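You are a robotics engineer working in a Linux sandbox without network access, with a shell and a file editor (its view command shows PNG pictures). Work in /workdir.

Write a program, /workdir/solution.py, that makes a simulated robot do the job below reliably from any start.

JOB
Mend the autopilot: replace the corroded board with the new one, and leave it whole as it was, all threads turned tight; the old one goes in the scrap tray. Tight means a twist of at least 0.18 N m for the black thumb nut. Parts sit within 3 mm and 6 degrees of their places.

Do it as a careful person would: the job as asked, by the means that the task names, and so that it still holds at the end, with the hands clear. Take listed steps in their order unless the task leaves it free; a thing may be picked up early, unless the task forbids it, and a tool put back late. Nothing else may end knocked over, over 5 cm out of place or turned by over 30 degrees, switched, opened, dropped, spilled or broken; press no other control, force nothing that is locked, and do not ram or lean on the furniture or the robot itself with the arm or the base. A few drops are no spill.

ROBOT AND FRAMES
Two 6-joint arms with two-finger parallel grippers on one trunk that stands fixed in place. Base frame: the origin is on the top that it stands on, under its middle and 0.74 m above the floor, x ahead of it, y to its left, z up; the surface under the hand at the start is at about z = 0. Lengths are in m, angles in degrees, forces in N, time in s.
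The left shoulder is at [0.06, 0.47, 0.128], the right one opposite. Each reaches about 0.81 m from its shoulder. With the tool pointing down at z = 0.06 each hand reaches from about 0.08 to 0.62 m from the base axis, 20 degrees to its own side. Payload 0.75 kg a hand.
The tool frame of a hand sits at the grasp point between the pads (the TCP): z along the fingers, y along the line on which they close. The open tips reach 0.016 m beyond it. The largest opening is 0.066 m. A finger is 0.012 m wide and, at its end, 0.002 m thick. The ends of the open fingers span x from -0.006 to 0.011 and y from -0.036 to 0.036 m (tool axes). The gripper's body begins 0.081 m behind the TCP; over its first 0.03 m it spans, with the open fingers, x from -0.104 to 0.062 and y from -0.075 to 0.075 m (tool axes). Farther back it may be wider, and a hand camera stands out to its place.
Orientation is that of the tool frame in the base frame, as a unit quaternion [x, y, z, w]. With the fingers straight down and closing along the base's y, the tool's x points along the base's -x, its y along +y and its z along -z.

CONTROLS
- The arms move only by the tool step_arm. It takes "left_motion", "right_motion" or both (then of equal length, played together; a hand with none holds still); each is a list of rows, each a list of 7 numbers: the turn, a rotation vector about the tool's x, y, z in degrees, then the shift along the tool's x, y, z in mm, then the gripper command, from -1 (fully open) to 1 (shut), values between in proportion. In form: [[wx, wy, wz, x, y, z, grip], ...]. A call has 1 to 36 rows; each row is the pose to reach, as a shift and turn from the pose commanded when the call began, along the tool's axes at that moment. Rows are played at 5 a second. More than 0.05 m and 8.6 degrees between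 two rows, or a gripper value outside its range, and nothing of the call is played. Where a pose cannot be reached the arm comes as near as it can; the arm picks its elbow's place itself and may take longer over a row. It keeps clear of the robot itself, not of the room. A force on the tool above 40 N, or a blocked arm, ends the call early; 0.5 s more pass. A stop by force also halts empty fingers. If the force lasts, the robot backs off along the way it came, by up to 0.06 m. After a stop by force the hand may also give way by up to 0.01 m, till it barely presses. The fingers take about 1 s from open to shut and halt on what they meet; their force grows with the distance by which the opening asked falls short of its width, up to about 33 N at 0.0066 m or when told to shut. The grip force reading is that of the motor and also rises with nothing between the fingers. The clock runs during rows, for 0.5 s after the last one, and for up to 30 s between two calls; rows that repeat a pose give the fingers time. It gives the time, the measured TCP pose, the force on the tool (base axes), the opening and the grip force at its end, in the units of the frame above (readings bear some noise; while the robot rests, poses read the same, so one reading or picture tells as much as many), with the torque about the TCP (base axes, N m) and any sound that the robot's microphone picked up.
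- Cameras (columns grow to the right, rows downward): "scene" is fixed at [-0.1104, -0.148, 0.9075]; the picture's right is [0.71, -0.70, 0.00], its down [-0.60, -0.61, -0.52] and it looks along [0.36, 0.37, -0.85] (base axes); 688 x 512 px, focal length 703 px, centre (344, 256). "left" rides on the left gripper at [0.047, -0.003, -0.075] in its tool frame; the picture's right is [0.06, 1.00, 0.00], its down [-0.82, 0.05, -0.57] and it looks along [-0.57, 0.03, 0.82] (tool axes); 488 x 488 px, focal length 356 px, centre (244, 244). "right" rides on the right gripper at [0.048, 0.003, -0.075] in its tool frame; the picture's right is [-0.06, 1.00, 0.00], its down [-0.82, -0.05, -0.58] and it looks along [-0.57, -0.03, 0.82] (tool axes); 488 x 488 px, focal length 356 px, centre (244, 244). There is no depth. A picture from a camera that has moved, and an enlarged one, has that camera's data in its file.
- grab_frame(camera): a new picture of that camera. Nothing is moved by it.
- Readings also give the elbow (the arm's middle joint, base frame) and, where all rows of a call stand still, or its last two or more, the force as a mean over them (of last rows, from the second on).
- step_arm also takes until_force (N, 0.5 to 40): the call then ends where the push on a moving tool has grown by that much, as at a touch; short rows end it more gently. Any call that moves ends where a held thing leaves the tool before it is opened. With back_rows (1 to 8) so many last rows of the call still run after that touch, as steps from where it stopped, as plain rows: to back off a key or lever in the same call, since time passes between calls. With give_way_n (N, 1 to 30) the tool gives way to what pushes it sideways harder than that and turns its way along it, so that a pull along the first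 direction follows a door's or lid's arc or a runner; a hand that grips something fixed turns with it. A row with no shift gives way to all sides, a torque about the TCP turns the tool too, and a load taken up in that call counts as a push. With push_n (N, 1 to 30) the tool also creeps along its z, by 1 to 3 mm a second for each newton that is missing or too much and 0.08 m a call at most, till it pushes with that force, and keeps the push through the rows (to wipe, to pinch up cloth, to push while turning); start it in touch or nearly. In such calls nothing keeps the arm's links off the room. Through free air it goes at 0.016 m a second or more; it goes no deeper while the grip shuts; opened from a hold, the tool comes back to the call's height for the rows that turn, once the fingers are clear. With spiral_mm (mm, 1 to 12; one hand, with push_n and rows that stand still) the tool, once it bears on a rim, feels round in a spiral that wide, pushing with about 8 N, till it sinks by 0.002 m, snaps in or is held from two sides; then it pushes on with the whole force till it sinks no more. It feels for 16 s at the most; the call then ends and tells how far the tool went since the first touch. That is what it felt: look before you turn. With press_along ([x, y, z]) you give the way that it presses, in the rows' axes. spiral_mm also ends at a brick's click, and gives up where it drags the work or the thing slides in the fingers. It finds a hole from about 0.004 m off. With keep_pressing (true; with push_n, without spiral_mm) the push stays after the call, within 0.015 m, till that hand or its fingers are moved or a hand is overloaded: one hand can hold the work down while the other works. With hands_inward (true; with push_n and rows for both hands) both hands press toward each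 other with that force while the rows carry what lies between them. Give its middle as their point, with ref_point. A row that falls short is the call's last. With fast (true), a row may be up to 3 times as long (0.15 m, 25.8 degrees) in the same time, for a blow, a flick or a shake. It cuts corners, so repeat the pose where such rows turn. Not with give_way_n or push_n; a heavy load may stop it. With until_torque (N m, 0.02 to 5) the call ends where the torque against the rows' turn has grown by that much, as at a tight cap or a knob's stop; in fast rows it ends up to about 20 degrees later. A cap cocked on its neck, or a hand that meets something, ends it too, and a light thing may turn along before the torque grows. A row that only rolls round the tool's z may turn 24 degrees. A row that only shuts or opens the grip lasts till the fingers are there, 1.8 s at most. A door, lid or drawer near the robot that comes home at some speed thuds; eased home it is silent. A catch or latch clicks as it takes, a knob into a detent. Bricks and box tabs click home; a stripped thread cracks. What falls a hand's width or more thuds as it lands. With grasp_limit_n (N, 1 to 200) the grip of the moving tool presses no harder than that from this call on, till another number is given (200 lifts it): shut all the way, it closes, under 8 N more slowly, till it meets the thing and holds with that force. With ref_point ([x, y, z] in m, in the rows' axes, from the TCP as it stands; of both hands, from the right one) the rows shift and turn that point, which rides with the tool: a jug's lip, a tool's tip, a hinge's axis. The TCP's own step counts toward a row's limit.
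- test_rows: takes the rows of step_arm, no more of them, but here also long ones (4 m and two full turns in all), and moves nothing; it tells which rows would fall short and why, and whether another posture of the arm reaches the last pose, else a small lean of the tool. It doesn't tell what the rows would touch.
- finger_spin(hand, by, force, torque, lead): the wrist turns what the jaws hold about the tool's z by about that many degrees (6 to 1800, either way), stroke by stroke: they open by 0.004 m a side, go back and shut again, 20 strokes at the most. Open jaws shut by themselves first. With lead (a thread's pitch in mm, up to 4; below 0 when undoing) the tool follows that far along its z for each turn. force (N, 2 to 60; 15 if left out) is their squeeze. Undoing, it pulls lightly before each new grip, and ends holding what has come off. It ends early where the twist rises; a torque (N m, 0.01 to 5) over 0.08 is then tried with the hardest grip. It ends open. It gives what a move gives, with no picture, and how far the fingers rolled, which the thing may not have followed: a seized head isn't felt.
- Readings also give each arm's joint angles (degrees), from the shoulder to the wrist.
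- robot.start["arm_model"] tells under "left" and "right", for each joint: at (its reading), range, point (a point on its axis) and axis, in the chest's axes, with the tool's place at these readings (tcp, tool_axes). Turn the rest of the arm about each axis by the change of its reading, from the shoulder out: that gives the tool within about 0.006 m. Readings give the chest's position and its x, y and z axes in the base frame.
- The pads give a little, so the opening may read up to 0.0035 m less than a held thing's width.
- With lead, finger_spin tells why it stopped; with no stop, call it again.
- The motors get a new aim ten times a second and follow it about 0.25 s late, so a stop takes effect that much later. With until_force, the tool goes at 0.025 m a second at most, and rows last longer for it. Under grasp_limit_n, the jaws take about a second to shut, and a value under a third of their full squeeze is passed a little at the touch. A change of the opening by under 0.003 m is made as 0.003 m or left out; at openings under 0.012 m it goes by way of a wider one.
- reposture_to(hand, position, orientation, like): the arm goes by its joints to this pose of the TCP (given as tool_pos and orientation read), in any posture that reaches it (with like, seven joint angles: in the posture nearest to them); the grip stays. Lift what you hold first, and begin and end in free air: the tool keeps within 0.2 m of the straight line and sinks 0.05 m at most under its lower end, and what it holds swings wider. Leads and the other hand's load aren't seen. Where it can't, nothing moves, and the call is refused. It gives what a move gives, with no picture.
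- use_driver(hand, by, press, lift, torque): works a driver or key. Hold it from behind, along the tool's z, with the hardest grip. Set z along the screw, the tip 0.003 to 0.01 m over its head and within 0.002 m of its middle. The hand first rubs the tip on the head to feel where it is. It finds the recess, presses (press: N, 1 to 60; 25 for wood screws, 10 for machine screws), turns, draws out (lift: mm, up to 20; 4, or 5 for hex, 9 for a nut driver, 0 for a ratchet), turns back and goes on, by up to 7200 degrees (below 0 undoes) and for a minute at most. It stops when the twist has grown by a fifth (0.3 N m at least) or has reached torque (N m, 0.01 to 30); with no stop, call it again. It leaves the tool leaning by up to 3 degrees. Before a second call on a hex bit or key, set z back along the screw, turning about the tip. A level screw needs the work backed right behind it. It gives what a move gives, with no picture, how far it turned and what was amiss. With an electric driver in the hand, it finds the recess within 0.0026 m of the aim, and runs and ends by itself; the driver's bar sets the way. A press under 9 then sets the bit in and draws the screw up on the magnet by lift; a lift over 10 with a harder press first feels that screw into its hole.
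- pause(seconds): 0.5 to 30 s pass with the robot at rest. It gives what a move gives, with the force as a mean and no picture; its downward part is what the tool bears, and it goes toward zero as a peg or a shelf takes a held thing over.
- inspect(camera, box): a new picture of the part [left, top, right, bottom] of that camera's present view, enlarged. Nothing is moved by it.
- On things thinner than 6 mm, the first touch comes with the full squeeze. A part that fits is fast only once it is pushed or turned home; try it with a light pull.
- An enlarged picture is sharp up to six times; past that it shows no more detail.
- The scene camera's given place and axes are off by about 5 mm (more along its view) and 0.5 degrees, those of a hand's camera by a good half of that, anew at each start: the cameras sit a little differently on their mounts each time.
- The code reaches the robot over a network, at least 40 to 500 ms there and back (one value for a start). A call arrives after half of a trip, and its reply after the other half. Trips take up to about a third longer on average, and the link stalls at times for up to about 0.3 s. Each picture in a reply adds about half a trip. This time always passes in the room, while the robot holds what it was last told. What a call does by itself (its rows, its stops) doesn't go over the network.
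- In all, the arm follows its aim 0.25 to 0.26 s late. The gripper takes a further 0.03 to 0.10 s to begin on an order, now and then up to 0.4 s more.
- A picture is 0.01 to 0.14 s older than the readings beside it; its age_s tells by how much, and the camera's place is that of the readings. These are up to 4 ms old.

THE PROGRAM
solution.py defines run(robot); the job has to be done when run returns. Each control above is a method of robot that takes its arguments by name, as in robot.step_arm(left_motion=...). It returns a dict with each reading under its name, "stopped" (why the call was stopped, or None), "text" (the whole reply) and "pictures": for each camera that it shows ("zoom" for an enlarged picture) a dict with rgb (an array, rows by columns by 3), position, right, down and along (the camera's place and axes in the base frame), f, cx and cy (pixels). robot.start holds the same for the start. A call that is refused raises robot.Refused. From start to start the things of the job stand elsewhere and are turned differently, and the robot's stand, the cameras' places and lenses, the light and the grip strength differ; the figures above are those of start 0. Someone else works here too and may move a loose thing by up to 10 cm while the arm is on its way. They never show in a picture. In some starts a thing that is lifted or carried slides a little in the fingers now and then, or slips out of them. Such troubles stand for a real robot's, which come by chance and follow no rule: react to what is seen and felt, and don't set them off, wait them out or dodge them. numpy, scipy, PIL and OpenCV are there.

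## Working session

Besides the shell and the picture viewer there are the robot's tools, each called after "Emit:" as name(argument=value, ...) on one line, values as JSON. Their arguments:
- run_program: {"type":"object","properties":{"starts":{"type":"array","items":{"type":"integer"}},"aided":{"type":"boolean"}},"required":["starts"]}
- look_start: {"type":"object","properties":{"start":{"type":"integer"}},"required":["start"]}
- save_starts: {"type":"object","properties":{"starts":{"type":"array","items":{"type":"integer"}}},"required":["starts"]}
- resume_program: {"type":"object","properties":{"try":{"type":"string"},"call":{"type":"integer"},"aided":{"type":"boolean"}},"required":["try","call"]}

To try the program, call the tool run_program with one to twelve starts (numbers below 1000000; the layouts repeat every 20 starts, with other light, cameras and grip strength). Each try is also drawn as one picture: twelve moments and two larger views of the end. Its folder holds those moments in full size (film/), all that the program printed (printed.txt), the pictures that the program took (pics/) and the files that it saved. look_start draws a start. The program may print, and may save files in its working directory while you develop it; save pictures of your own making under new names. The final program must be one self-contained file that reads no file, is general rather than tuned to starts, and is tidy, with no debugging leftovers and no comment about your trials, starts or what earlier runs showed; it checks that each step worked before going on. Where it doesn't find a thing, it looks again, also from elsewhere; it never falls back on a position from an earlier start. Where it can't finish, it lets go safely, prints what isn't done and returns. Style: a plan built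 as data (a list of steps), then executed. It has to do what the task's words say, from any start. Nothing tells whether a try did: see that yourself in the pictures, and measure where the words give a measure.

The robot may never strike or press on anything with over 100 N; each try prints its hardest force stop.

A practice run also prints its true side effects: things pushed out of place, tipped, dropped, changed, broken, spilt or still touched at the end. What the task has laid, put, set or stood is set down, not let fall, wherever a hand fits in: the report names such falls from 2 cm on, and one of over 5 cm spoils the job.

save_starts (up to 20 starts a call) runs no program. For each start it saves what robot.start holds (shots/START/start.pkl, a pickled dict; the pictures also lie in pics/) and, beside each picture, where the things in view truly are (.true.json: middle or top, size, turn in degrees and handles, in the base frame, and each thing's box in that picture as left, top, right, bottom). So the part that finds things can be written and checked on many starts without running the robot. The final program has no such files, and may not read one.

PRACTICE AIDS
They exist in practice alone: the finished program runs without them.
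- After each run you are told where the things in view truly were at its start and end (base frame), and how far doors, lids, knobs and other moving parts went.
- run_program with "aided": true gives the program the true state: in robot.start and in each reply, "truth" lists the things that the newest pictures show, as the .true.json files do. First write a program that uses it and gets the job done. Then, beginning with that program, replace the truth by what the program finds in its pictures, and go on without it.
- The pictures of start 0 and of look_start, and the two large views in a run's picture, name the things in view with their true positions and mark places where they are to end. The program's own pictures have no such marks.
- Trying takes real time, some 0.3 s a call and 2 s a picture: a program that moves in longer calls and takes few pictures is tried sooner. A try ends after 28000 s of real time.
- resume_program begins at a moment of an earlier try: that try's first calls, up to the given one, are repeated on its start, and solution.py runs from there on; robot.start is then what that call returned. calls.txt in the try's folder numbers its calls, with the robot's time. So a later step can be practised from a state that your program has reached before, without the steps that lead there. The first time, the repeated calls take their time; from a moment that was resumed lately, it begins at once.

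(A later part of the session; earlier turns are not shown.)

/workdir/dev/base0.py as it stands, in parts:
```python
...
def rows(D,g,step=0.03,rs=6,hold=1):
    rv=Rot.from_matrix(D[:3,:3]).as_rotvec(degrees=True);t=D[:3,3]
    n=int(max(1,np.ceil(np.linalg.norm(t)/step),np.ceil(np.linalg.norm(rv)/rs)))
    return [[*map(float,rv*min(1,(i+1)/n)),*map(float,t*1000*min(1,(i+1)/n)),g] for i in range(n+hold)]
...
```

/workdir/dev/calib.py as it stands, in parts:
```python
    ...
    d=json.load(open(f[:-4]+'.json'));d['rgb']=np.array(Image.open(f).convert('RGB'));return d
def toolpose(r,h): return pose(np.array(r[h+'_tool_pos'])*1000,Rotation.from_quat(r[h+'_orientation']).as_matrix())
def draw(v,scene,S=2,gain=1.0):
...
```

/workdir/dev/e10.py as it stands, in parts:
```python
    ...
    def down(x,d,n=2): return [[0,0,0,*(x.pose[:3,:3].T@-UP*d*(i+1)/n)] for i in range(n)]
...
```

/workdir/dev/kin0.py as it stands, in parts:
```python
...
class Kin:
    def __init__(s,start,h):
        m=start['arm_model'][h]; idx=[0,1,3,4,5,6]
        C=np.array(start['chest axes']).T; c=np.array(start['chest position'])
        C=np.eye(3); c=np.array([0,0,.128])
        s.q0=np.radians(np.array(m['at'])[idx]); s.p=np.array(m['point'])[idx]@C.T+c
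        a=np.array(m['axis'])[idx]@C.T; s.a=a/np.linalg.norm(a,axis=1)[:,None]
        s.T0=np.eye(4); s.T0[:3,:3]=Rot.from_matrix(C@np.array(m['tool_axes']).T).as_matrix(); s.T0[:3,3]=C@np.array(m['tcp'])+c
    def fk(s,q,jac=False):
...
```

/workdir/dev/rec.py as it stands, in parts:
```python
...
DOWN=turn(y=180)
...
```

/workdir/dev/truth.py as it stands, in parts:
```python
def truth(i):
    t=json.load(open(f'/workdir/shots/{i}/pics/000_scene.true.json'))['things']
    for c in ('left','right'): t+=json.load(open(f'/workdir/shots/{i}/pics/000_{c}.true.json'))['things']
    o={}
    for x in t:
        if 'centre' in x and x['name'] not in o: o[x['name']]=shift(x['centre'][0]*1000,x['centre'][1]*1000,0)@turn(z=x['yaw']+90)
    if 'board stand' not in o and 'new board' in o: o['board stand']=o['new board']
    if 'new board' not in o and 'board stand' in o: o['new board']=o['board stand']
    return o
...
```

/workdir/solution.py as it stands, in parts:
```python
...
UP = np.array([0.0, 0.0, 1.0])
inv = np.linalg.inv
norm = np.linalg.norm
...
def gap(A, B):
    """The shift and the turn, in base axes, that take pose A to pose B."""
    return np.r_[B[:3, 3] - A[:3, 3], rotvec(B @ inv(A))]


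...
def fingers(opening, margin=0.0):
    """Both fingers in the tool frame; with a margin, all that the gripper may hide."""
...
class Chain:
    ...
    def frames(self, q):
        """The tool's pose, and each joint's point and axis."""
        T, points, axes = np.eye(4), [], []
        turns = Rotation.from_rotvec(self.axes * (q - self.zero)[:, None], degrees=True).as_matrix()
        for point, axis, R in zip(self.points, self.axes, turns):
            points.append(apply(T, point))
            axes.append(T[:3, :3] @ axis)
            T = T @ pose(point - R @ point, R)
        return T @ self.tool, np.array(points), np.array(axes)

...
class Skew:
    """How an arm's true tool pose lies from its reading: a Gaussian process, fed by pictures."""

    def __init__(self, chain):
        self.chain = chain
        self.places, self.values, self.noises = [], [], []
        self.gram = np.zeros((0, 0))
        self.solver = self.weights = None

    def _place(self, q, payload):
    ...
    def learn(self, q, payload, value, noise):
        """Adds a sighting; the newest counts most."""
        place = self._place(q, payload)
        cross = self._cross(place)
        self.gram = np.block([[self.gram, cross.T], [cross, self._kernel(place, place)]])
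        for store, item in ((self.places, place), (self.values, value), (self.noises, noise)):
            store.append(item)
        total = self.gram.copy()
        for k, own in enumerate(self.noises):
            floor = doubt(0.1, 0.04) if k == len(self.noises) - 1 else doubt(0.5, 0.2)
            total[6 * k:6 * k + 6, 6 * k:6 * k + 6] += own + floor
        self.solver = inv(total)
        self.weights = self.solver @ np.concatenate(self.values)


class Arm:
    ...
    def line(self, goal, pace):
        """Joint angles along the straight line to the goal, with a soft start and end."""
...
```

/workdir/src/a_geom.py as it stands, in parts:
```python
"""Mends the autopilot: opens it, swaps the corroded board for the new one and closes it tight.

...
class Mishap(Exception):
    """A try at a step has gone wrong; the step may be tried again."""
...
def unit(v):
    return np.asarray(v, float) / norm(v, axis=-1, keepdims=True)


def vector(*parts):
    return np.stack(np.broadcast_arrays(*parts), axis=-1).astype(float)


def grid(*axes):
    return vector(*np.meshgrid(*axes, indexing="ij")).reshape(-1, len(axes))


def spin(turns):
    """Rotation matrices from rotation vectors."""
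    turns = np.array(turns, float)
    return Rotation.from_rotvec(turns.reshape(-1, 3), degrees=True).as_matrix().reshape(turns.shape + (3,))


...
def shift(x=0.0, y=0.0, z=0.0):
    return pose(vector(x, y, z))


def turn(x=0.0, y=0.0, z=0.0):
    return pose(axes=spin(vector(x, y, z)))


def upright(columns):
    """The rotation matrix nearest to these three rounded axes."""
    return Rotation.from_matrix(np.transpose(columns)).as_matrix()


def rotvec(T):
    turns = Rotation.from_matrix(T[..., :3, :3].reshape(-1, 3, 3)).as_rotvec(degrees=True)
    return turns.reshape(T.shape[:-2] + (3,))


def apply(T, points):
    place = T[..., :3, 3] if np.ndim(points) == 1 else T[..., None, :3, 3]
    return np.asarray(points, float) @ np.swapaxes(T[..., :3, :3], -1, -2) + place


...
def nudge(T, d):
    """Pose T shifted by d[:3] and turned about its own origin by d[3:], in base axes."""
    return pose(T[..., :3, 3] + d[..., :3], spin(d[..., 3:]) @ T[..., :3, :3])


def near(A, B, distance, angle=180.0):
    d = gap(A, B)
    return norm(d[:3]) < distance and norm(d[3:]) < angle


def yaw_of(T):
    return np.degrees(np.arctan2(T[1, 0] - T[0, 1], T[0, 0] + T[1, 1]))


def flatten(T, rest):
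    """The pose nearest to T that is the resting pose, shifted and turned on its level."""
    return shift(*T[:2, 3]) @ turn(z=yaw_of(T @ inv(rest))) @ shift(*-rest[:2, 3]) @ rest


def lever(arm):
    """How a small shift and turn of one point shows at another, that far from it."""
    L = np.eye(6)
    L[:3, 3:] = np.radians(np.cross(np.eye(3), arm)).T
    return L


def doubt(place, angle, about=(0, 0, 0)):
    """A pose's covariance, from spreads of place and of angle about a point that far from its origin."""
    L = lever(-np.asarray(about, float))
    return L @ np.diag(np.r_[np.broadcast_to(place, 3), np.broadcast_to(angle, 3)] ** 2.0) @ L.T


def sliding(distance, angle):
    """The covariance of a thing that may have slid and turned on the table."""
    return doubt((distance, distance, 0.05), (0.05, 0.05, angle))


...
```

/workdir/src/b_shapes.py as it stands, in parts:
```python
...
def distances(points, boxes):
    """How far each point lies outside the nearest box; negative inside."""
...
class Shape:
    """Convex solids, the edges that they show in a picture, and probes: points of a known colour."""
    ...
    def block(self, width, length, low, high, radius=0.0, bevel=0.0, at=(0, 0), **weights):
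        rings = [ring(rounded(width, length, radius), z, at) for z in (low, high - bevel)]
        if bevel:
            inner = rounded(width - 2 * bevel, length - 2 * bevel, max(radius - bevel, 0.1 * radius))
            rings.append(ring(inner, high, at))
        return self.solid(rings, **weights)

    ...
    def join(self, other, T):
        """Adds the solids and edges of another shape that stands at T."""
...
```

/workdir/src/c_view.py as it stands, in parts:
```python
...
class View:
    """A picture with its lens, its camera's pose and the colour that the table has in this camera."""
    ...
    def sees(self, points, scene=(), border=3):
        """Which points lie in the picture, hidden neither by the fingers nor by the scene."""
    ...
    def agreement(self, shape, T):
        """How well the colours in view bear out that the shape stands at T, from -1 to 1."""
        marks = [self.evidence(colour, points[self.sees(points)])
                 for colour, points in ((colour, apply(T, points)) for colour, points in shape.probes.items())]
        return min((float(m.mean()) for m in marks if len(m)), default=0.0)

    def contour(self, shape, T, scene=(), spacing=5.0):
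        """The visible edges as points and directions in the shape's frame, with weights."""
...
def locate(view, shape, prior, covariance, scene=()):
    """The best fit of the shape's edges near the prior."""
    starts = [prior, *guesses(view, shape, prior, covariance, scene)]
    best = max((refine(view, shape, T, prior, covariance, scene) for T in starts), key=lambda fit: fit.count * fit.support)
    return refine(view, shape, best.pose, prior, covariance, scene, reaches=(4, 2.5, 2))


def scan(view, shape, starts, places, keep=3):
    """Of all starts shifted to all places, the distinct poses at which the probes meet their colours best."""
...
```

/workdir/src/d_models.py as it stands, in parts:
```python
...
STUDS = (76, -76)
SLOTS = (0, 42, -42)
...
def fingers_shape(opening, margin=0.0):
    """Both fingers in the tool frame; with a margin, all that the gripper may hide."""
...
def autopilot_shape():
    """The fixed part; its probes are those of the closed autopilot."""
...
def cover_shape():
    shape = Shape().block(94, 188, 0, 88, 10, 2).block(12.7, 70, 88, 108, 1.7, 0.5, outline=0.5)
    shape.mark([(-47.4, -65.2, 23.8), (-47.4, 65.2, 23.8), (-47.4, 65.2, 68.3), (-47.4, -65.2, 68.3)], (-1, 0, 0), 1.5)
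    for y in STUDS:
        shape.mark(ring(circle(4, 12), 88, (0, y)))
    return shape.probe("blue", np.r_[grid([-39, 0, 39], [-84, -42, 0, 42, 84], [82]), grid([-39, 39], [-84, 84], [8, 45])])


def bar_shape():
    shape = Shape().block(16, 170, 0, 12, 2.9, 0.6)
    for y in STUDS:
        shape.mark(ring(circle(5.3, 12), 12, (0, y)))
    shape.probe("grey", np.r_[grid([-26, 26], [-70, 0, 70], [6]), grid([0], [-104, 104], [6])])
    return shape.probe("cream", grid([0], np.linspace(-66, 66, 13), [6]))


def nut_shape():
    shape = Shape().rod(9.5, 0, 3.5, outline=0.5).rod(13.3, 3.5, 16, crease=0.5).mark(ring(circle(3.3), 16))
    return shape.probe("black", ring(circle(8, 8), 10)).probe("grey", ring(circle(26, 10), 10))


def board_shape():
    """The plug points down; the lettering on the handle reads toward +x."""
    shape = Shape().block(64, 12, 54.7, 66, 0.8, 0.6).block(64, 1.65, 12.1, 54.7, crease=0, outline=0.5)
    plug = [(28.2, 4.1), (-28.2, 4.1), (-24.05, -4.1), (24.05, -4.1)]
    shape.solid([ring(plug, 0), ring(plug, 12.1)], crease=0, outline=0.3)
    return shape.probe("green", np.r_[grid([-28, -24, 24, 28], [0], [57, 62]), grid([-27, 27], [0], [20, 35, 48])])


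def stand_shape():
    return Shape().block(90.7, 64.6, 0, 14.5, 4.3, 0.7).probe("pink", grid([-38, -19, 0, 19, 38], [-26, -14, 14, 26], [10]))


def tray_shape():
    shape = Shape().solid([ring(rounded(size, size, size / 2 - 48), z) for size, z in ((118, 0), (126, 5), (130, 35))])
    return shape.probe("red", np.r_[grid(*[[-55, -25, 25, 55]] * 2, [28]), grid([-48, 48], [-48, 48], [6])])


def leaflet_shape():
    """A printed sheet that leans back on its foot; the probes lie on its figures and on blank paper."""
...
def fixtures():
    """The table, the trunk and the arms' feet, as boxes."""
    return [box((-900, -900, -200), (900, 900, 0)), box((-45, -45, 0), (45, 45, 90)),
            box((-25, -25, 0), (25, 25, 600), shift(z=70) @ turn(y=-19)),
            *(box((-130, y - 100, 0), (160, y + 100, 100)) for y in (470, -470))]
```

```bash
cd /workdir; cat > src/e_chain.py <<'E'


# ---------------------------------------------------------------- the arms' joints

JOINTS = [0, 1, 3, 4, 5, 6]


def read_pose(reply, hand):
    return pose(np.array(reply[hand + "_tool_pos"]) * 1000, Rotation.from_quat(reply[hand + "_orientation"]).as_matrix())


class Chain:
    """The kinematics of one arm, which stands straight up when all joints read zero."""

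    LOW = np.array([-150, -95, 24, -130, 12, -171])
    HIGH = np.array([150, 66, 170, 130, 123, 171])
    COMFORT = np.array([20, 10, 35, 60, 20, 80])

    def __init__(self, start, hand):
        model, chest = start["arm_model"][hand], pose(np.array(start["chest position"]) * 1000, upright(start["chest axes"]))
        self.points = apply(chest, np.array(model["point"])[JOINTS] * 1000)
        self.axes = unit(np.array(model["axis"])[JOINTS] @ chest[:3, :3].T)
        self.tool = chest @ pose(np.array(model["tcp"]) * 1000, upright(model["tool_axes"]))
        self.tool, self.points, self.axes = self.frames(-np.array(model["at"])[JOINTS])
        self.sense = np.sign(self.axes[0, 2])
        self.shoulder, self.wrist = self.points[1], apply(inv(self.tool), self.points[4])

    def frames(self, q):
        """The tool's pose, and each joint's point and axis."""
        T, points, axes = np.eye(4), [], []
        for point, axis, R in zip(self.points, self.axes, np.moveaxis(spin(self.axes * q[..., None]), -3, 0)):
            T = T @ pose(point - R @ point, R)
            points.append(apply(T, point))
            axes.append(T[..., :3, :3] @ axis)
        return T @ self.tool, np.stack(points, axis=-2), np.stack(axes, axis=-2)

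    def forward(self, q):
        return self.frames(q)[0]

    def _solve(self, goal):
        x, y, z = np.moveaxis(apply(goal, self.wrist) - self.shoulder, -1, 0)
        upper = self.points[2] - self.shoulder
        a, b, crook = norm(upper), norm(self.points[4] - self.points[2]), np.arctan2(upper[0], upper[2])
        bend = np.arccos(np.clip((x * x + y * y + z * z - a * a - b * b) / (2 * a * b), -1, 1))
        heading = np.degrees(np.arctan2(y, x))
        lean = np.degrees(np.arctan2(np.hypot(x, y), z) - np.arctan2(b * np.sin(bend), a + b * np.cos(bend)) - crook)
        elbow = np.degrees(bend + crook)
        R = turn(y=-lean - elbow) @ turn(z=-heading) @ goal
        wrist = np.degrees([np.arctan2(R[..., 1, 2], R[..., 0, 2]), np.arccos(np.clip(R[..., 2, 2], -1, 1)),
                            np.arctan2(R[..., 2, 1], -R[..., 2, 0])])
        return vector(heading, lean, elbow, *wrist) * (self.sense, 1, 1, self.sense, 1, self.sense)

    def solve(self, goal):
        """The joint angles that reach the goal, elbow up; out of reach, the arm is left straight."""
        return self._solve(goal @ inv(self.forward(self._solve(goal))) @ goal)

    def strain(self, q):
        """How near a posture is to the joints' limits; infinite beyond them."""
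        spare = np.minimum(q - self.LOW, self.HIGH - q) / self.COMFORT
        return np.where(spare < 0, np.inf, np.maximum(1 - spare, 0) ** 2).sum(axis=-1)

    def within_reach(self, T, reach=575.0):
        """The pose drawn in toward the shoulder, on its level, till the wrist is no farther than that."""
        out = apply(T, self.wrist) - self.shoulder
        most = np.sqrt(np.maximum(np.square(reach) - out[..., 2] ** 2, 150.0 ** 2))
        return pose(out * (1, 1, 0) * np.minimum(most / norm(out[..., :2], axis=-1) - 1, 0)[..., None]) @ T

    def mechanics(self, q):
        """The tool's pose, its Jacobian, and the joints' torques (N m) from the arm's weight and from 1 kg held."""
        T, points, axes = self.frames(q)
        tip = T[..., :3, 3]

        def weight(place, links):
            return 9.81e-3 * np.sum(np.cross(points - place[..., None, :], UP) * axes, axis=-1) * (np.arange(6) < links)

        own = (0.9 * weight((points[..., 1, :] + 3 * points[..., 2, :]) / 4, 2) + 0.7 * weight(points[..., 3, :], 3)
               + 0.4 * weight(points[..., 4, :], 4) + 0.8 * weight(apply(T, (0, 0, -110)), 6))
        columns = np.concatenate([np.radians(np.cross(axes, tip[..., None, :] - points)), axes], axis=-1)
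        return T, np.swapaxes(columns, -1, -2), own, weight(tip, 6)


class Skew:
    """How an arm's true tool pose lies from its reading: a Gaussian process, fed by pictures."""

    def __init__(self, chain):
        self.chain = chain
        self.places, self.values, self.noises = [], [], []
        self.gram = self.solver = np.zeros((0, 0))
        self.postures, self.bumps, self.trend = np.zeros((0, 6)), np.zeros((0, 6)), np.zeros(21)

    def _place(self, q, payload):
        """The posture, its Jacobian, and the effects of joint offsets, the stand, the hand and the load."""
        T, J, _, held = self.chain.mechanics(q)
        stand, hand = np.zeros(J.shape[:-1] + (3,)), np.zeros(J.shape)
        stand[..., 0, 0], stand[..., 1, 1], stand[..., 5, 2] = 12.0, 12.0, 1.0
        stand[..., :3, 2] = np.radians(np.cross(UP, T[..., :3, 3] - (300, 0, 0)))
        hand[..., :3, :3], hand[..., 3:, 3:] = T[..., :3, :3] * (0.3, 0.3, 0.8), T[..., :3, :3] * 0.3
        load = J * (payload * held * (0, 0.2, 0.2, 0.5, 0.5, 0))[..., None, :]
        return q, J, np.concatenate([2.0 * J, stand, hand, load], axis=-1)

    @staticmethod
    def _likeness(apart):
        return 0.5 ** 2 * np.exp(-(apart / 50) ** 2) + 0.2 ** 2 * np.exp(-np.sum((apart / 25) ** 2, axis=-1, keepdims=True))

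    def _kernel(self, a, b):
        return (a[1] * self._likeness(a[0] - b[0])) @ b[1].T + a[2] @ b[2].T

    def _cross(self, place):
        return np.hstack([np.zeros((6, 0))] + [self._kernel(place, other) for other in self.places])

    def mean(self, q, payload):
        _, J, effects = self._place(q, payload)
        offsets = np.sum(self._likeness(q[..., None, :] - self.postures) * self.bumps, axis=-2)
        return (J @ offsets[..., None])[..., 0] + effects @ self.trend

    def covariance(self, q, payload):
        place = self._place(q, payload)
        cross = self._cross(place)
        return self._kernel(place, place) - cross @ self.solver @ cross.T

    def learn(self, q, payload, value, noise):
        """Adds a sighting; the newest counts most."""
        place = self._place(q, payload)
        cross = self._cross(place)
        self.gram = np.block([[self.gram, cross.T], [cross, self._kernel(place, place)]])
        for store, item in ((self.places, place), (self.values, value), (self.noises, noise)):
            store.append(item)
        total = self.gram.copy()
        for k, (other, own) in enumerate(zip(self.places, self.noises)):
            newest = np.array_equal(other[0], q)
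            total[6 * k:6 * k + 6, 6 * k:6 * k + 6] += own + (doubt(0.1, 0.04) if newest else doubt(0.5, 0.2))
        self.solver = inv(total)
        weights = (self.solver @ np.concatenate(self.values)).reshape(-1, 6)
        self.postures = np.array([other[0] for other in self.places])
        self.bumps = np.array([w @ other[1] for w, other in zip(weights, self.places)])
        self.trend = sum(w @ other[2] for w, other in zip(weights, self.places))
E
cat > src/f_arm.py <<'E'


# ---------------------------------------------------------------- an arm

WIDE_OPEN = 66.0
FINGER = np.array([(1, 1.5, 14, 2), (6.5, 1.5, 14, 2), (-1.5, 4, 4, 4), (7, 4, 4, 4), (-5, 8, -12, 6.5), (8, 8, -12, 6.5),
                   (-9, 13.5, -32, 10), (9, 13.5, -32, 10), (-14, 20, -58, 15), (10, 20, -58, 15)])
PALM = np.r_[grid([-42, 0, 42], [-55, 0, 55], [-101], [21]), grid([-82], [0], [-104, -135], [26]),
             [(47, 0, -85, 18), (0, 0, -145, 45), (0, 0, -195, 50)]]


def hand_spheres(opening):
    """Spheres (x, y, z, radius) in the tool frame that cover the hand."""
    finger = FINGER + (0, opening / 2, 0, 0)
    return np.r_[finger, finger * (1, -1, 1, 1), PALM]


def paced(steps):
    """Shares of a way, none longer than one in so many steps, with a soft start and end."""
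    count = int(np.ceil(steps)) + 2
    speed = np.minimum(np.minimum(np.arange(count) + 1, count - np.arange(count)), 3)
    return (np.cumsum(speed) / speed.sum())[:, None]


class Dropped(Mishap):
    """The held thing has left the fingers."""


class Arm:
    """One arm, moved in true poses. Its commands allow for the joints' sag and friction.

    A joint comes to rest short of its command by its slack, on the side that it came from.
    astray is how far the present command lies from the one that this model gives for the present posture.
    """

    SAG = np.array([0.0, 0.12, 0.12, 0.7, 0.7, 0.0])
    JITTER = np.array([0.07, 0.12, 0.15, 0.12, 0.18, 0.12])

    def __init__(self, robot, hand):
        self.robot, self.hand = robot, hand
        self.chain = Chain(robot.start, hand)
        self.skew = Skew(self.chain)
        self.slack = np.array([0.3, 0.65, 0.5, 0.12, 0.12, 0.3])
        self.side, self.astray = np.zeros(6), np.zeros(6)
        self.unsure = np.array([np.diag([1.0, (0.4 * width) ** 2]) for width in self.slack])
        self.grip, self.load, self.hold, self.held_width = -1.0, None, np.eye(4), 0.0
        self._read(robot.start)
        view = View(robot.start["pictures"][hand])
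        self.white = view.white
        view.pose = inv(read_pose(robot.start, hand)) @ view.pose
        fit = locate(view, fingers_shape(self.opening), np.eye(4), doubt(3.0, 0.3, view.pose[:3, 3]))
        self.mount = inv(fit.pose) @ view.pose if fit.support > 0.5 else view.pose

    # ---- where it is

    def _read(self, reply):
        rough = np.array(reply[self.hand + "_joint angles"])[JOINTS]
        exact = self.chain.solve(read_pose(reply, self.hand))
        self.q = exact if np.abs(exact - rough).max() < 3 else rough
        self.opening = reply[self.hand + "_opening"] * 1000
        self.twist = float(np.array(reply[self.hand + "_torque"]) @ read_pose(reply, self.hand)[:3, 2])
        self.heard = " ".join(line for line in reply["text"].splitlines() if line.startswith("heard"))

    @property
    def payload(self):
        return self.load.mass if self.load else 0.0

    @property
    def pose(self):
        return self.pose_at(self.q)

    @property
    def roll(self):
        """The last joint's angle about the tool's z."""
        return self.q[5] * self.chain.sense

    def pose_at(self, q):
        return nudge(self.chain.forward(q), self.skew.mean(q, self.payload))

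    def joints_for(self, goal, rounds=3):
        """The joint readings at which the tool truly stands at the goal."""
        q = self.chain.solve(goal)
        for _ in range(rounds):
            q = self.chain.solve(nudge(goal, -self.skew.mean(q, self.payload)))
        return q

    def reaches(self, goal):
        return bool(np.isfinite(self.chain.strain(self.joints_for(goal))))

    def body(self, tool, q, opening):
        """The centres and radii of spheres that cover the hand and the forearm."""
        spheres = hand_spheres(opening)
        elbow, wrist = self.chain.frames(q)[1][..., 2:3, :], apply(tool, self.chain.wrist[None])
        forearm = wrist + (elbow - wrist) * np.array([[0.25], [0.5], [0.75]])
        return np.concatenate([apply(tool, spheres[:, :3]), forearm], axis=-2), np.r_[spheres[:, 3], 45, 35, 35]

    def room(self, tool, q, boxes, opening, spare=0.0):
        """The least clearance from the boxes, as a share of that wanted: little at the fingertips, more farther back."""
        centres, radii = self.body(tool, q, opening)
        back = 16 - apply(inv(tool), centres)[..., 2]
        return ((distances(centres, boxes) - radii) / (spare + np.clip(2 + 0.25 * back, 2, 35))).min(axis=-1)

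    # ---- commands

    def _aim(self, q, side):
        """The joint command under which the arm comes to rest at q."""
        _, _, own, held = self.chain.mechanics(q)
        return q - self.SAG * (own + self.payload * held) + side * self.slack

    @property
    def command(self):
        return self._aim(self.q, self.side) + self.astray

    def _note(self, command):
        self.astray = command - self._aim(self.q, self.side)

    def _forget(self):
        """After a call that has changed the command in a way of its own."""
        self.astray = np.zeros(6)
        self.unsure[:, 0, 0] += 1.0

    def _adapt(self, command, moved, travelled):
        """A Kalman step per joint on the offset of the command and on the slack."""
        self._note(command)
        for j, P in enumerate(self.unsure):
            P += np.diag([0.03 ** 2 + (travelled / 120) ** 2, 0.005 ** 2 + (travelled / 4000) ** 2])
            if not moved[j] and self.astray[j] * self.side[j] <= 0:
                self.astray[j] = np.clip(self.astray[j], -2 * self.slack[j], 2 * self.slack[j])
                continue
            row = np.array([1.0, self.side[j]])
            gain = P @ row / (row @ P @ row + self.JITTER[j] ** 2)
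            P -= np.outer(gain, row @ P)
            self.slack[j] = np.clip(self.slack[j] + gain[1] * self.astray[j], 0.02, 1.4)
            self.astray[j] *= 1 - gain @ row

    def _step(self, rows, **options):
        """One call of step_arm. Returns why it stopped, if it did."""
        reply = self.robot.step_arm(**{self.hand + "_motion": np.asarray(rows, float).tolist()}, **options)
        self._read(reply)
        if reply["stopped"]:
            self._forget()
        if self.load and (self.opening < self.held_width - 4 or "left the tool" in (reply["stopped"] or "")):
            raise Dropped(f"the {self.load.name} slipped out of the fingers")
        return reply["stopped"]

    def _play(self, joints, sides, free=True, **options):
        """Runs through joint angles, each with the sides of the slack to take up; free means in free air."""
        for first in range(0, len(joints), 32):
            part, side = joints[first:first + 32], sides[first:first + 32]
            aims, before = np.vstack([self.command, self._aim(part, side)]), self.q
            d = gap(self.chain.forward(aims[:-1]), self.chain.forward(aims[1:]))
            counts = np.maximum(norm(d[:, :3], axis=1) / 47, norm(d[:, 3:], axis=1) / 8.2).astype(int) + 1
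            steps = np.vstack([np.linspace(a, b, n + 1)[1:] for a, b, n in zip(aims, aims[1:], counts)])
            steps = inv(self.chain.forward(aims[0])) @ self.chain.forward(steps)
            stopped = self._step(np.c_[rotvec(steps), steps[:, :3, 3], np.full(len(steps), self.grip)], **options)
            if stopped:
                self.side = side[norm(part - self.q, axis=1).argmin()]
                if "until_force" not in options:
                    raise Mishap(f"the {self.hand} arm met something in its way")
                return stopped
            self.side = side[-1]
            if free:
                moved = self.q * self.side > (np.vstack([before, part]) * self.side).min(axis=0) + 0.05
                self._adapt(aims[-1], moved, norm(gap(self.chain.forward(before), self.chain.forward(self.q))))
            else:
                self._note(aims[-1])
        return None

    def _follow(self, joints, **options):
        """Runs through joint angles, taking up each joint's slack as it turns round."""
        joints = np.vstack([joints, joints[-1]])
        side, farthest, sides = self.side, self.q, []
        for q, ahead in zip(joints, np.vstack([joints[1:], joints[-1]])):
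            turned = ((ahead - farthest) * side <= 0) & (np.abs(ahead - farthest) > 0.12)
            side = np.where(turned, np.sign(ahead - farthest), side)
            farthest = np.where((q - farthest) * side > 0, q, farthest)
            sides.append(side)
        return self._play(joints, np.array(sides), **options)

    def work(self, rows, **options):
        """Plays rows in the tool's axes, in touch with something."""
        command, before, self.grip = self.command, self.q, rows[-1][6]
        stopped = self._step(rows, **options)
        self.side = np.where(np.abs(self.q - before) > 0.3, np.sign(self.q - before), self.side)
        if stopped or "push_n" in options:
            self._forget()
        else:
            self._note(self.chain.solve(self.chain.forward(command) @ pose(rows[-1][3:6], spin(rows[-1][:3]))))
        return stopped

    # ---- moves

    def _reachable(self, goal):
        q = self.joints_for(goal)
        if q[2] < 18 or abs(q[5]) > 174 or q[4] > 125:
            raise Mishap(f"the {self.hand} arm can't reach that far")
        return q

    def glide(self, goal, pace=12.0, **options):
        """Moves along the straight line."""
        start = self.chain.forward(self.q)
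        d = gap(start, self.chain.forward(self._reachable(goal)))
        return self._follow(self.chain.solve(nudge(start, d * paced(max(norm(d[:3]) / pace, norm(d[3:]) / 5)))), **options)

    def travel(self, goal, boxes):
        """Moves by the joints, rising and drawing in as far as it takes to keep clear of the boxes."""
        end, choices = self._reachable(goal), grid([0, 50, 110, 190], [0, 50, 110, 190], [590, 460])
        vias = [self.joints_for(self.chain.within_reach(shift(z=choices[:, k]) @ T, choices[:, 2]), 1)
                for k, T in enumerate((self.pose, goal))]
        for k, own in enumerate((self.q, end)):
            vias[k][(choices[:, k] == 0) & (choices[:, 2] > 500)] = own
            vias[k][np.isinf(self.chain.strain(vias[k]))] = own
        routes = np.stack(np.broadcast_arrays(self.q, *vias, end), axis=1)
        q = routes[:, :-1, None] + np.diff(routes, axis=1)[:, :, None] * np.linspace(0, 1, 20)[:, None]
        tools = self.pose_at(q)
        room = self.room(tools, q, boxes, self.opening, spare=20)
        if self.load:
            room = np.minimum(room, distances(apply(tools @ self.hold, self.load.shape.frame), boxes).min(axis=-1) / 30)
        d = gap(tools[:, :, :-1], tools[:, :, 1:])
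        steps = np.maximum(norm(d[..., :3], axis=-1) / 30, norm(d[..., 3:], axis=-1) / 6.5)
        cost = np.sum((steps + 0.02) * (1 + 40 * np.maximum(1 - room[..., 1:], 0) ** 2), axis=(1, 2))
        best = np.argmin(cost + 2 * np.sum(steps.sum(axis=2) > 0, axis=1))
        if room[best].min() < min(0, room[best, 0, 0] - 0.1):
            raise Mishap(f"the {self.hand} arm finds no clear way")
        legs = zip(routes[best], routes[best, 1:], steps[best].max(axis=1) * 19)
        self._follow(np.vstack([a + (b - a) * paced(n) for a, b, n in legs if n > 0] or [end]))

    def settle(self, goal, within=1.0):
        """Comes to rest at the goal with every joint's slack taken up for a move down."""
        q, onward = self._reachable(goal), self.joints_for(shift(z=-10) @ goal)
        side = np.where(np.abs(onward - q) > 0.12, np.sign(onward - q), np.where(self.side == 0, 1.0, self.side))
        for _ in range(3):
            miss = gap(self.pose, goal)
            if norm(miss[:2]) < within and abs(miss[2]) < 1.5 * within and norm(miss[3:]) < within:
                return
            back = ((q - self.q) * side < -0.05) | (self.side != side)
            behind = np.where(back, q - 0.4 * side, self.q)
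            self._play(np.array([behind] * 3 + [(behind + q) / 2, q, q]), np.array([np.where(back, -side, side)] * 2 + [side] * 4))

    def lower(self, goal, depths=(5, 11, 17)):
        """Goes down till something bears the load. Returns how far above the goal it ends."""
        for depth in depths:
            stopped = self.glide(shift(z=-depth) @ goal, pace=5, free=False, until_force=14)
            height = self.pose[2, 3] - goal[2, 3]
            if stopped or height + depth > 2.5:
                break
        return height

    def relax(self):
        """Sets the command so that no joint presses either way."""
        side = self.side
        self._play(np.array([self.q] * 2), np.zeros((2, 6)), free=False)
        command, self.side = self.command, side
        self._note(command)

    def carry(self, thing, hold=np.eye(4)):
        """Notes what the hand holds from now on, and where."""
        command = self.command
        self.load, self.hold, self.held_width = thing, hold, self.opening
        self._note(command)

    def fingers_to(self, opening):
        if opening == 0 or abs(opening - self.opening) > 2:
            self.work([[0] * 6 + [1 - 2 * opening / WIDE_OPEN]])

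    def roll_rows(self, start, end, opening):
        """Rows that roll the tool from one angle to another, with the fingers set first."""
        angles = np.linspace(start, end, int(np.ceil(abs(end - start) / 23.5)) + 1)
        return [[0, 0, angle - self.roll, 0, 0, 0, 1 - 2 * opening / WIDE_OPEN] for angle in angles]

    # ---- its camera

    def look(self):
        view = View(self.robot.grab_frame(camera=self.hand)["pictures"][self.hand], self.white)
        view.pose = self.pose @ self.mount
        view.blockers = [(fingers_shape(self.opening, 0.8), inv(self.mount))]
        if self.load:
            self._measure_hold(view)
            view.blockers.append((self.load.shape, inv(self.mount) @ self.hold))
        return view

    def _measure_hold(self, view):
        """Finds how the load lies between the pads, where it may slide and swing."""
        tool = self.pose
        axes = np.kron(np.eye(2), tool[:3, :3])
        spread = doubt((2.5, 0.4, 2.5), (0.7, 3.0, 0.7), (0, 0, 10) - self.hold[:3, 3])
        fit = locate(view, self.load.shape, tool @ self.hold, axes @ spread @ axes.T)
        if fit.support > 0.4:
            self.hold = inv(tool) @ fit.pose

    def blur(self, T):
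        """The covariance with which a thing at T seems out of place for want of knowing the tool's true pose."""
        L = lever(T[:3, 3] - self.pose[:3, 3])
        return L @ (2.0 * self.skew.covariance(self.q, self.payload) + doubt(1.0, 0.4)) @ L.T

    def correct(self, view, fit, T, spread):
        """Learns the tool's true pose from the fit of a thing that stands at T, within that spread."""
        tool = self.pose
        back = inv(lever(T[:3, 3] - tool[:3, 3]))
        noise = back @ (inv(fit.information / 4 + inv(doubt(30, 10))) + spread) @ back.T
        self.skew.learn(self.q, self.payload, gap(self.chain.forward(self.q), T @ inv(fit.pose) @ tool), noise)
        view.pose, fit.pose = self.pose @ self.mount, self.pose @ inv(tool) @ fit.pose
E
cat > src/g_bench.py <<'E'


# ---------------------------------------------------------------- the things on the bench

class Grasps:
    """Ways to hold a thing: tool poses in its frame, with its width, the opening to come with and a cost."""

    def __init__(self, width, opening, tips, yaws, leans, best=0.0, middle=3.7):
        yaw, lean = grid(yaws, leans).T
        axes = turn(z=yaw) @ DOWN @ turn(y=lean)
        lowest = apply(axes, [(-1.25, 0, 16), (8.7, 0, 16)])[..., 2].min(axis=-1)
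        pad = apply(axes, (middle, 0, 10))
        self.poses = shift(-pad[:, 0], -pad[:, 1], tips - lowest) @ axes
        self.costs = 0.6 * ((lean - best) / 40) ** 2
        self.width, self.opening = width, opening


class Thing:
    """Something on the bench. It lies by itself, is on another thing, or is in a hand.

    seat is its place in the autopilot, and clear is how far it has to rise to come off it.
    period is the turn after which it looks the same.
    """

    def __init__(self, name, shape, period=360, grasps=None, seat=None, clear=0.0, mass=0.0):
        self.name, self.shape, self.period, self.grasps = name, shape, period, grasps
        self.seat, self.clear, self.mass = seat, clear, mass
        self.pose, self.on, self.rest = None, None, np.eye(4)

    @property
    def root(self):
        return self.on or self


def make_things():
    leans = np.arange(-40, 41, 10)
    nut = Grasps(26.5, 42, 3.5, range(0, 360, 30), [0], middle=0)
    board = Grasps(12, 36, 51, (0, 180), np.arange(-45, 46, 7.5), best=-12)
    things = [Thing("autopilot", autopilot_shape()), Thing("leaflet", leaflet_shape()),
              Thing("tray", tray_shape(), 90), Thing("stand", stand_shape(), 180),
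              Thing("cover", cover_shape(), 180, Grasps(13.5, 40, 92, (90, 270), leans), shift(z=16), 110, 0.27),
              Thing("bar", bar_shape(), 180, Grasps(16, 40, 2.5, (90, 270), leans), shift(z=86.7), 45),
              Thing("left nut", nut_shape(), 10, nut, shift(0, STUDS[0], 104), 35),
              Thing("right nut", nut_shape(), 10, nut, shift(0, STUDS[1], 104), 35),
              Thing("new board", board_shape(), 180, board, shift(0, SLOTS[0], 20), 80)]
    for name, y in zip(("old board", "second board", "third board"), SLOTS):
        things.append(Thing(name, board_shape(), 180, board, shift(0, y, 20), 80))
    return {thing.name: thing for thing in things}


class Bench:
    """What is known of where the things are, and how pictures keep that up to date."""

    def __init__(self):
        self.things = make_things()
        self.autopilot = self.things["autopilot"]

    def __getitem__(self, name):
        return self.things[name]

    def placed(self):
        return [thing for thing in self.things.values() if thing.pose is not None]

    def put(self, thing, T, on=None):
        """Notes the thing's pose; what is on it goes along."""
        for other in self.placed():
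            if other.on is thing:
                other.pose = T @ inv(thing.pose) @ other.pose
        thing.pose, thing.on = T, on

    def whole(self, root, without=None):
        """The shape of a thing with all that is on it."""
        shape = Shape().join(root.shape, np.eye(4))
        shape.probes = root.shape.probes
        for other in self.placed():
            if other.on is root and other is not without:
                shape.join(other.shape, inv(root.pose) @ other.pose)
        return shape

    def scene(self, root):
        """The other things, which may hide it."""
        return [(thing.shape, thing.pose) for thing in self.placed() if thing.root is not root]

    def boxes(self, without=None):
        return fixtures() + [(thing.pose @ middle, half) for thing in self.placed() if thing is not without
                             for middle, half in thing.shape.boxes]

    def take_bearings(self, arm, view, without=None):
        """Corrects the arm's true pose by the autopilot, if enough of it is in view."""
        T, shape, scene = self.autopilot.pose, self.whole(self.autopilot, without), self.scene(self.autopilot)
        if without:
            scene.append((without.shape, without.pose))
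        if view.contour(shape, T, scene)[2].sum() < 50:
            return False
        fit = locate(view, shape, T, arm.blur(T), scene)
        if fit.support < 0.45 or fit.count < 50:
            return False
        arm.correct(view, fit, T, np.zeros((6, 6)))
        return True

    def _fit(self, view, arm, thing, T, spread):
        """The fit of a loose thing near T, if both its edges and its colours bear it out."""
        shape = self.whole(thing)
        blur = arm.blur(T) if arm else doubt(5, 0.4, view.pose[:3, 3] - T[:3, 3])
        fit = locate(view, shape, T, spread + blur, self.scene(thing))
        fit.merit = fit.support + view.agreement(shape, fit.pose)
        return fit if fit.support > 0.45 and fit.count > 10 and fit.merit > 0.95 else None

    def _accept(self, view, arm, thing, fit):
        if arm:
            arm.correct(view, fit, flatten(fit.pose, thing.rest), sliding(50, 30))
        way = fit.pose[:3, 3] - view.pose[:3, 3]
        T = flatten(pose(way * (thing.rest[2, 3] - fit.pose[2, 3]) / min(way[2], -100)) @ fit.pose, thing.rest)
        if thing.pose is not None and thing.period < 360:
            turns = np.round(yaw_of(thing.pose @ inv(T)) / thing.period)
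            T = nudge(T, np.r_[0, 0, 0, 0, 0, turns * thing.period])
        self.put(thing, T)

    def recheck(self, view, arm, thing, spread):
        """Looks for a loose thing where it is thought to be."""
        fit = self._fit(view, arm, thing, thing.pose, spread)
        if fit:
            self._accept(view, arm, thing, fit)
        return bool(fit)

    def detect(self, view, arm, thing):
        """Looks for a thing all over the table, or within a shove of where it last was."""
        places = grid(np.arange(-40, 760 if thing.name == "leaflet" else 560, 7), np.arange(-580, 581, 7), [0])
        if thing.pose is not None:
            places = places[norm(places[:, :2] - thing.pose[:2, 3], axis=1) < 180]
        places = places[view.sees(places, border=-80) & (distances(places + 10 * UP, self.boxes(thing)[1:] or []) > 3)
                        if thing.pose is None else view.sees(places, border=-80)]
        yaws = np.arange(-50, 51, 5.0) if thing.name == "leaflet" else np.arange(0, thing.period, 10.0)
        others = [other.pose for other in self.placed() if other.root is not thing and other.on is None]
        fits = [self._fit(view, arm, thing, T, sliding(6, 4)) for _, T in scan(view, thing.shape, turn(z=yaws) @ thing.rest, places)
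                if not any(near(T, other, 22) for other in others)]
        fits = [fit for fit in fits if fit]
        if fits:
            self._accept(view, arm, thing, max(fits, key=lambda fit: fit.merit))
        return bool(fits)
E
```

```text
(no output)
```

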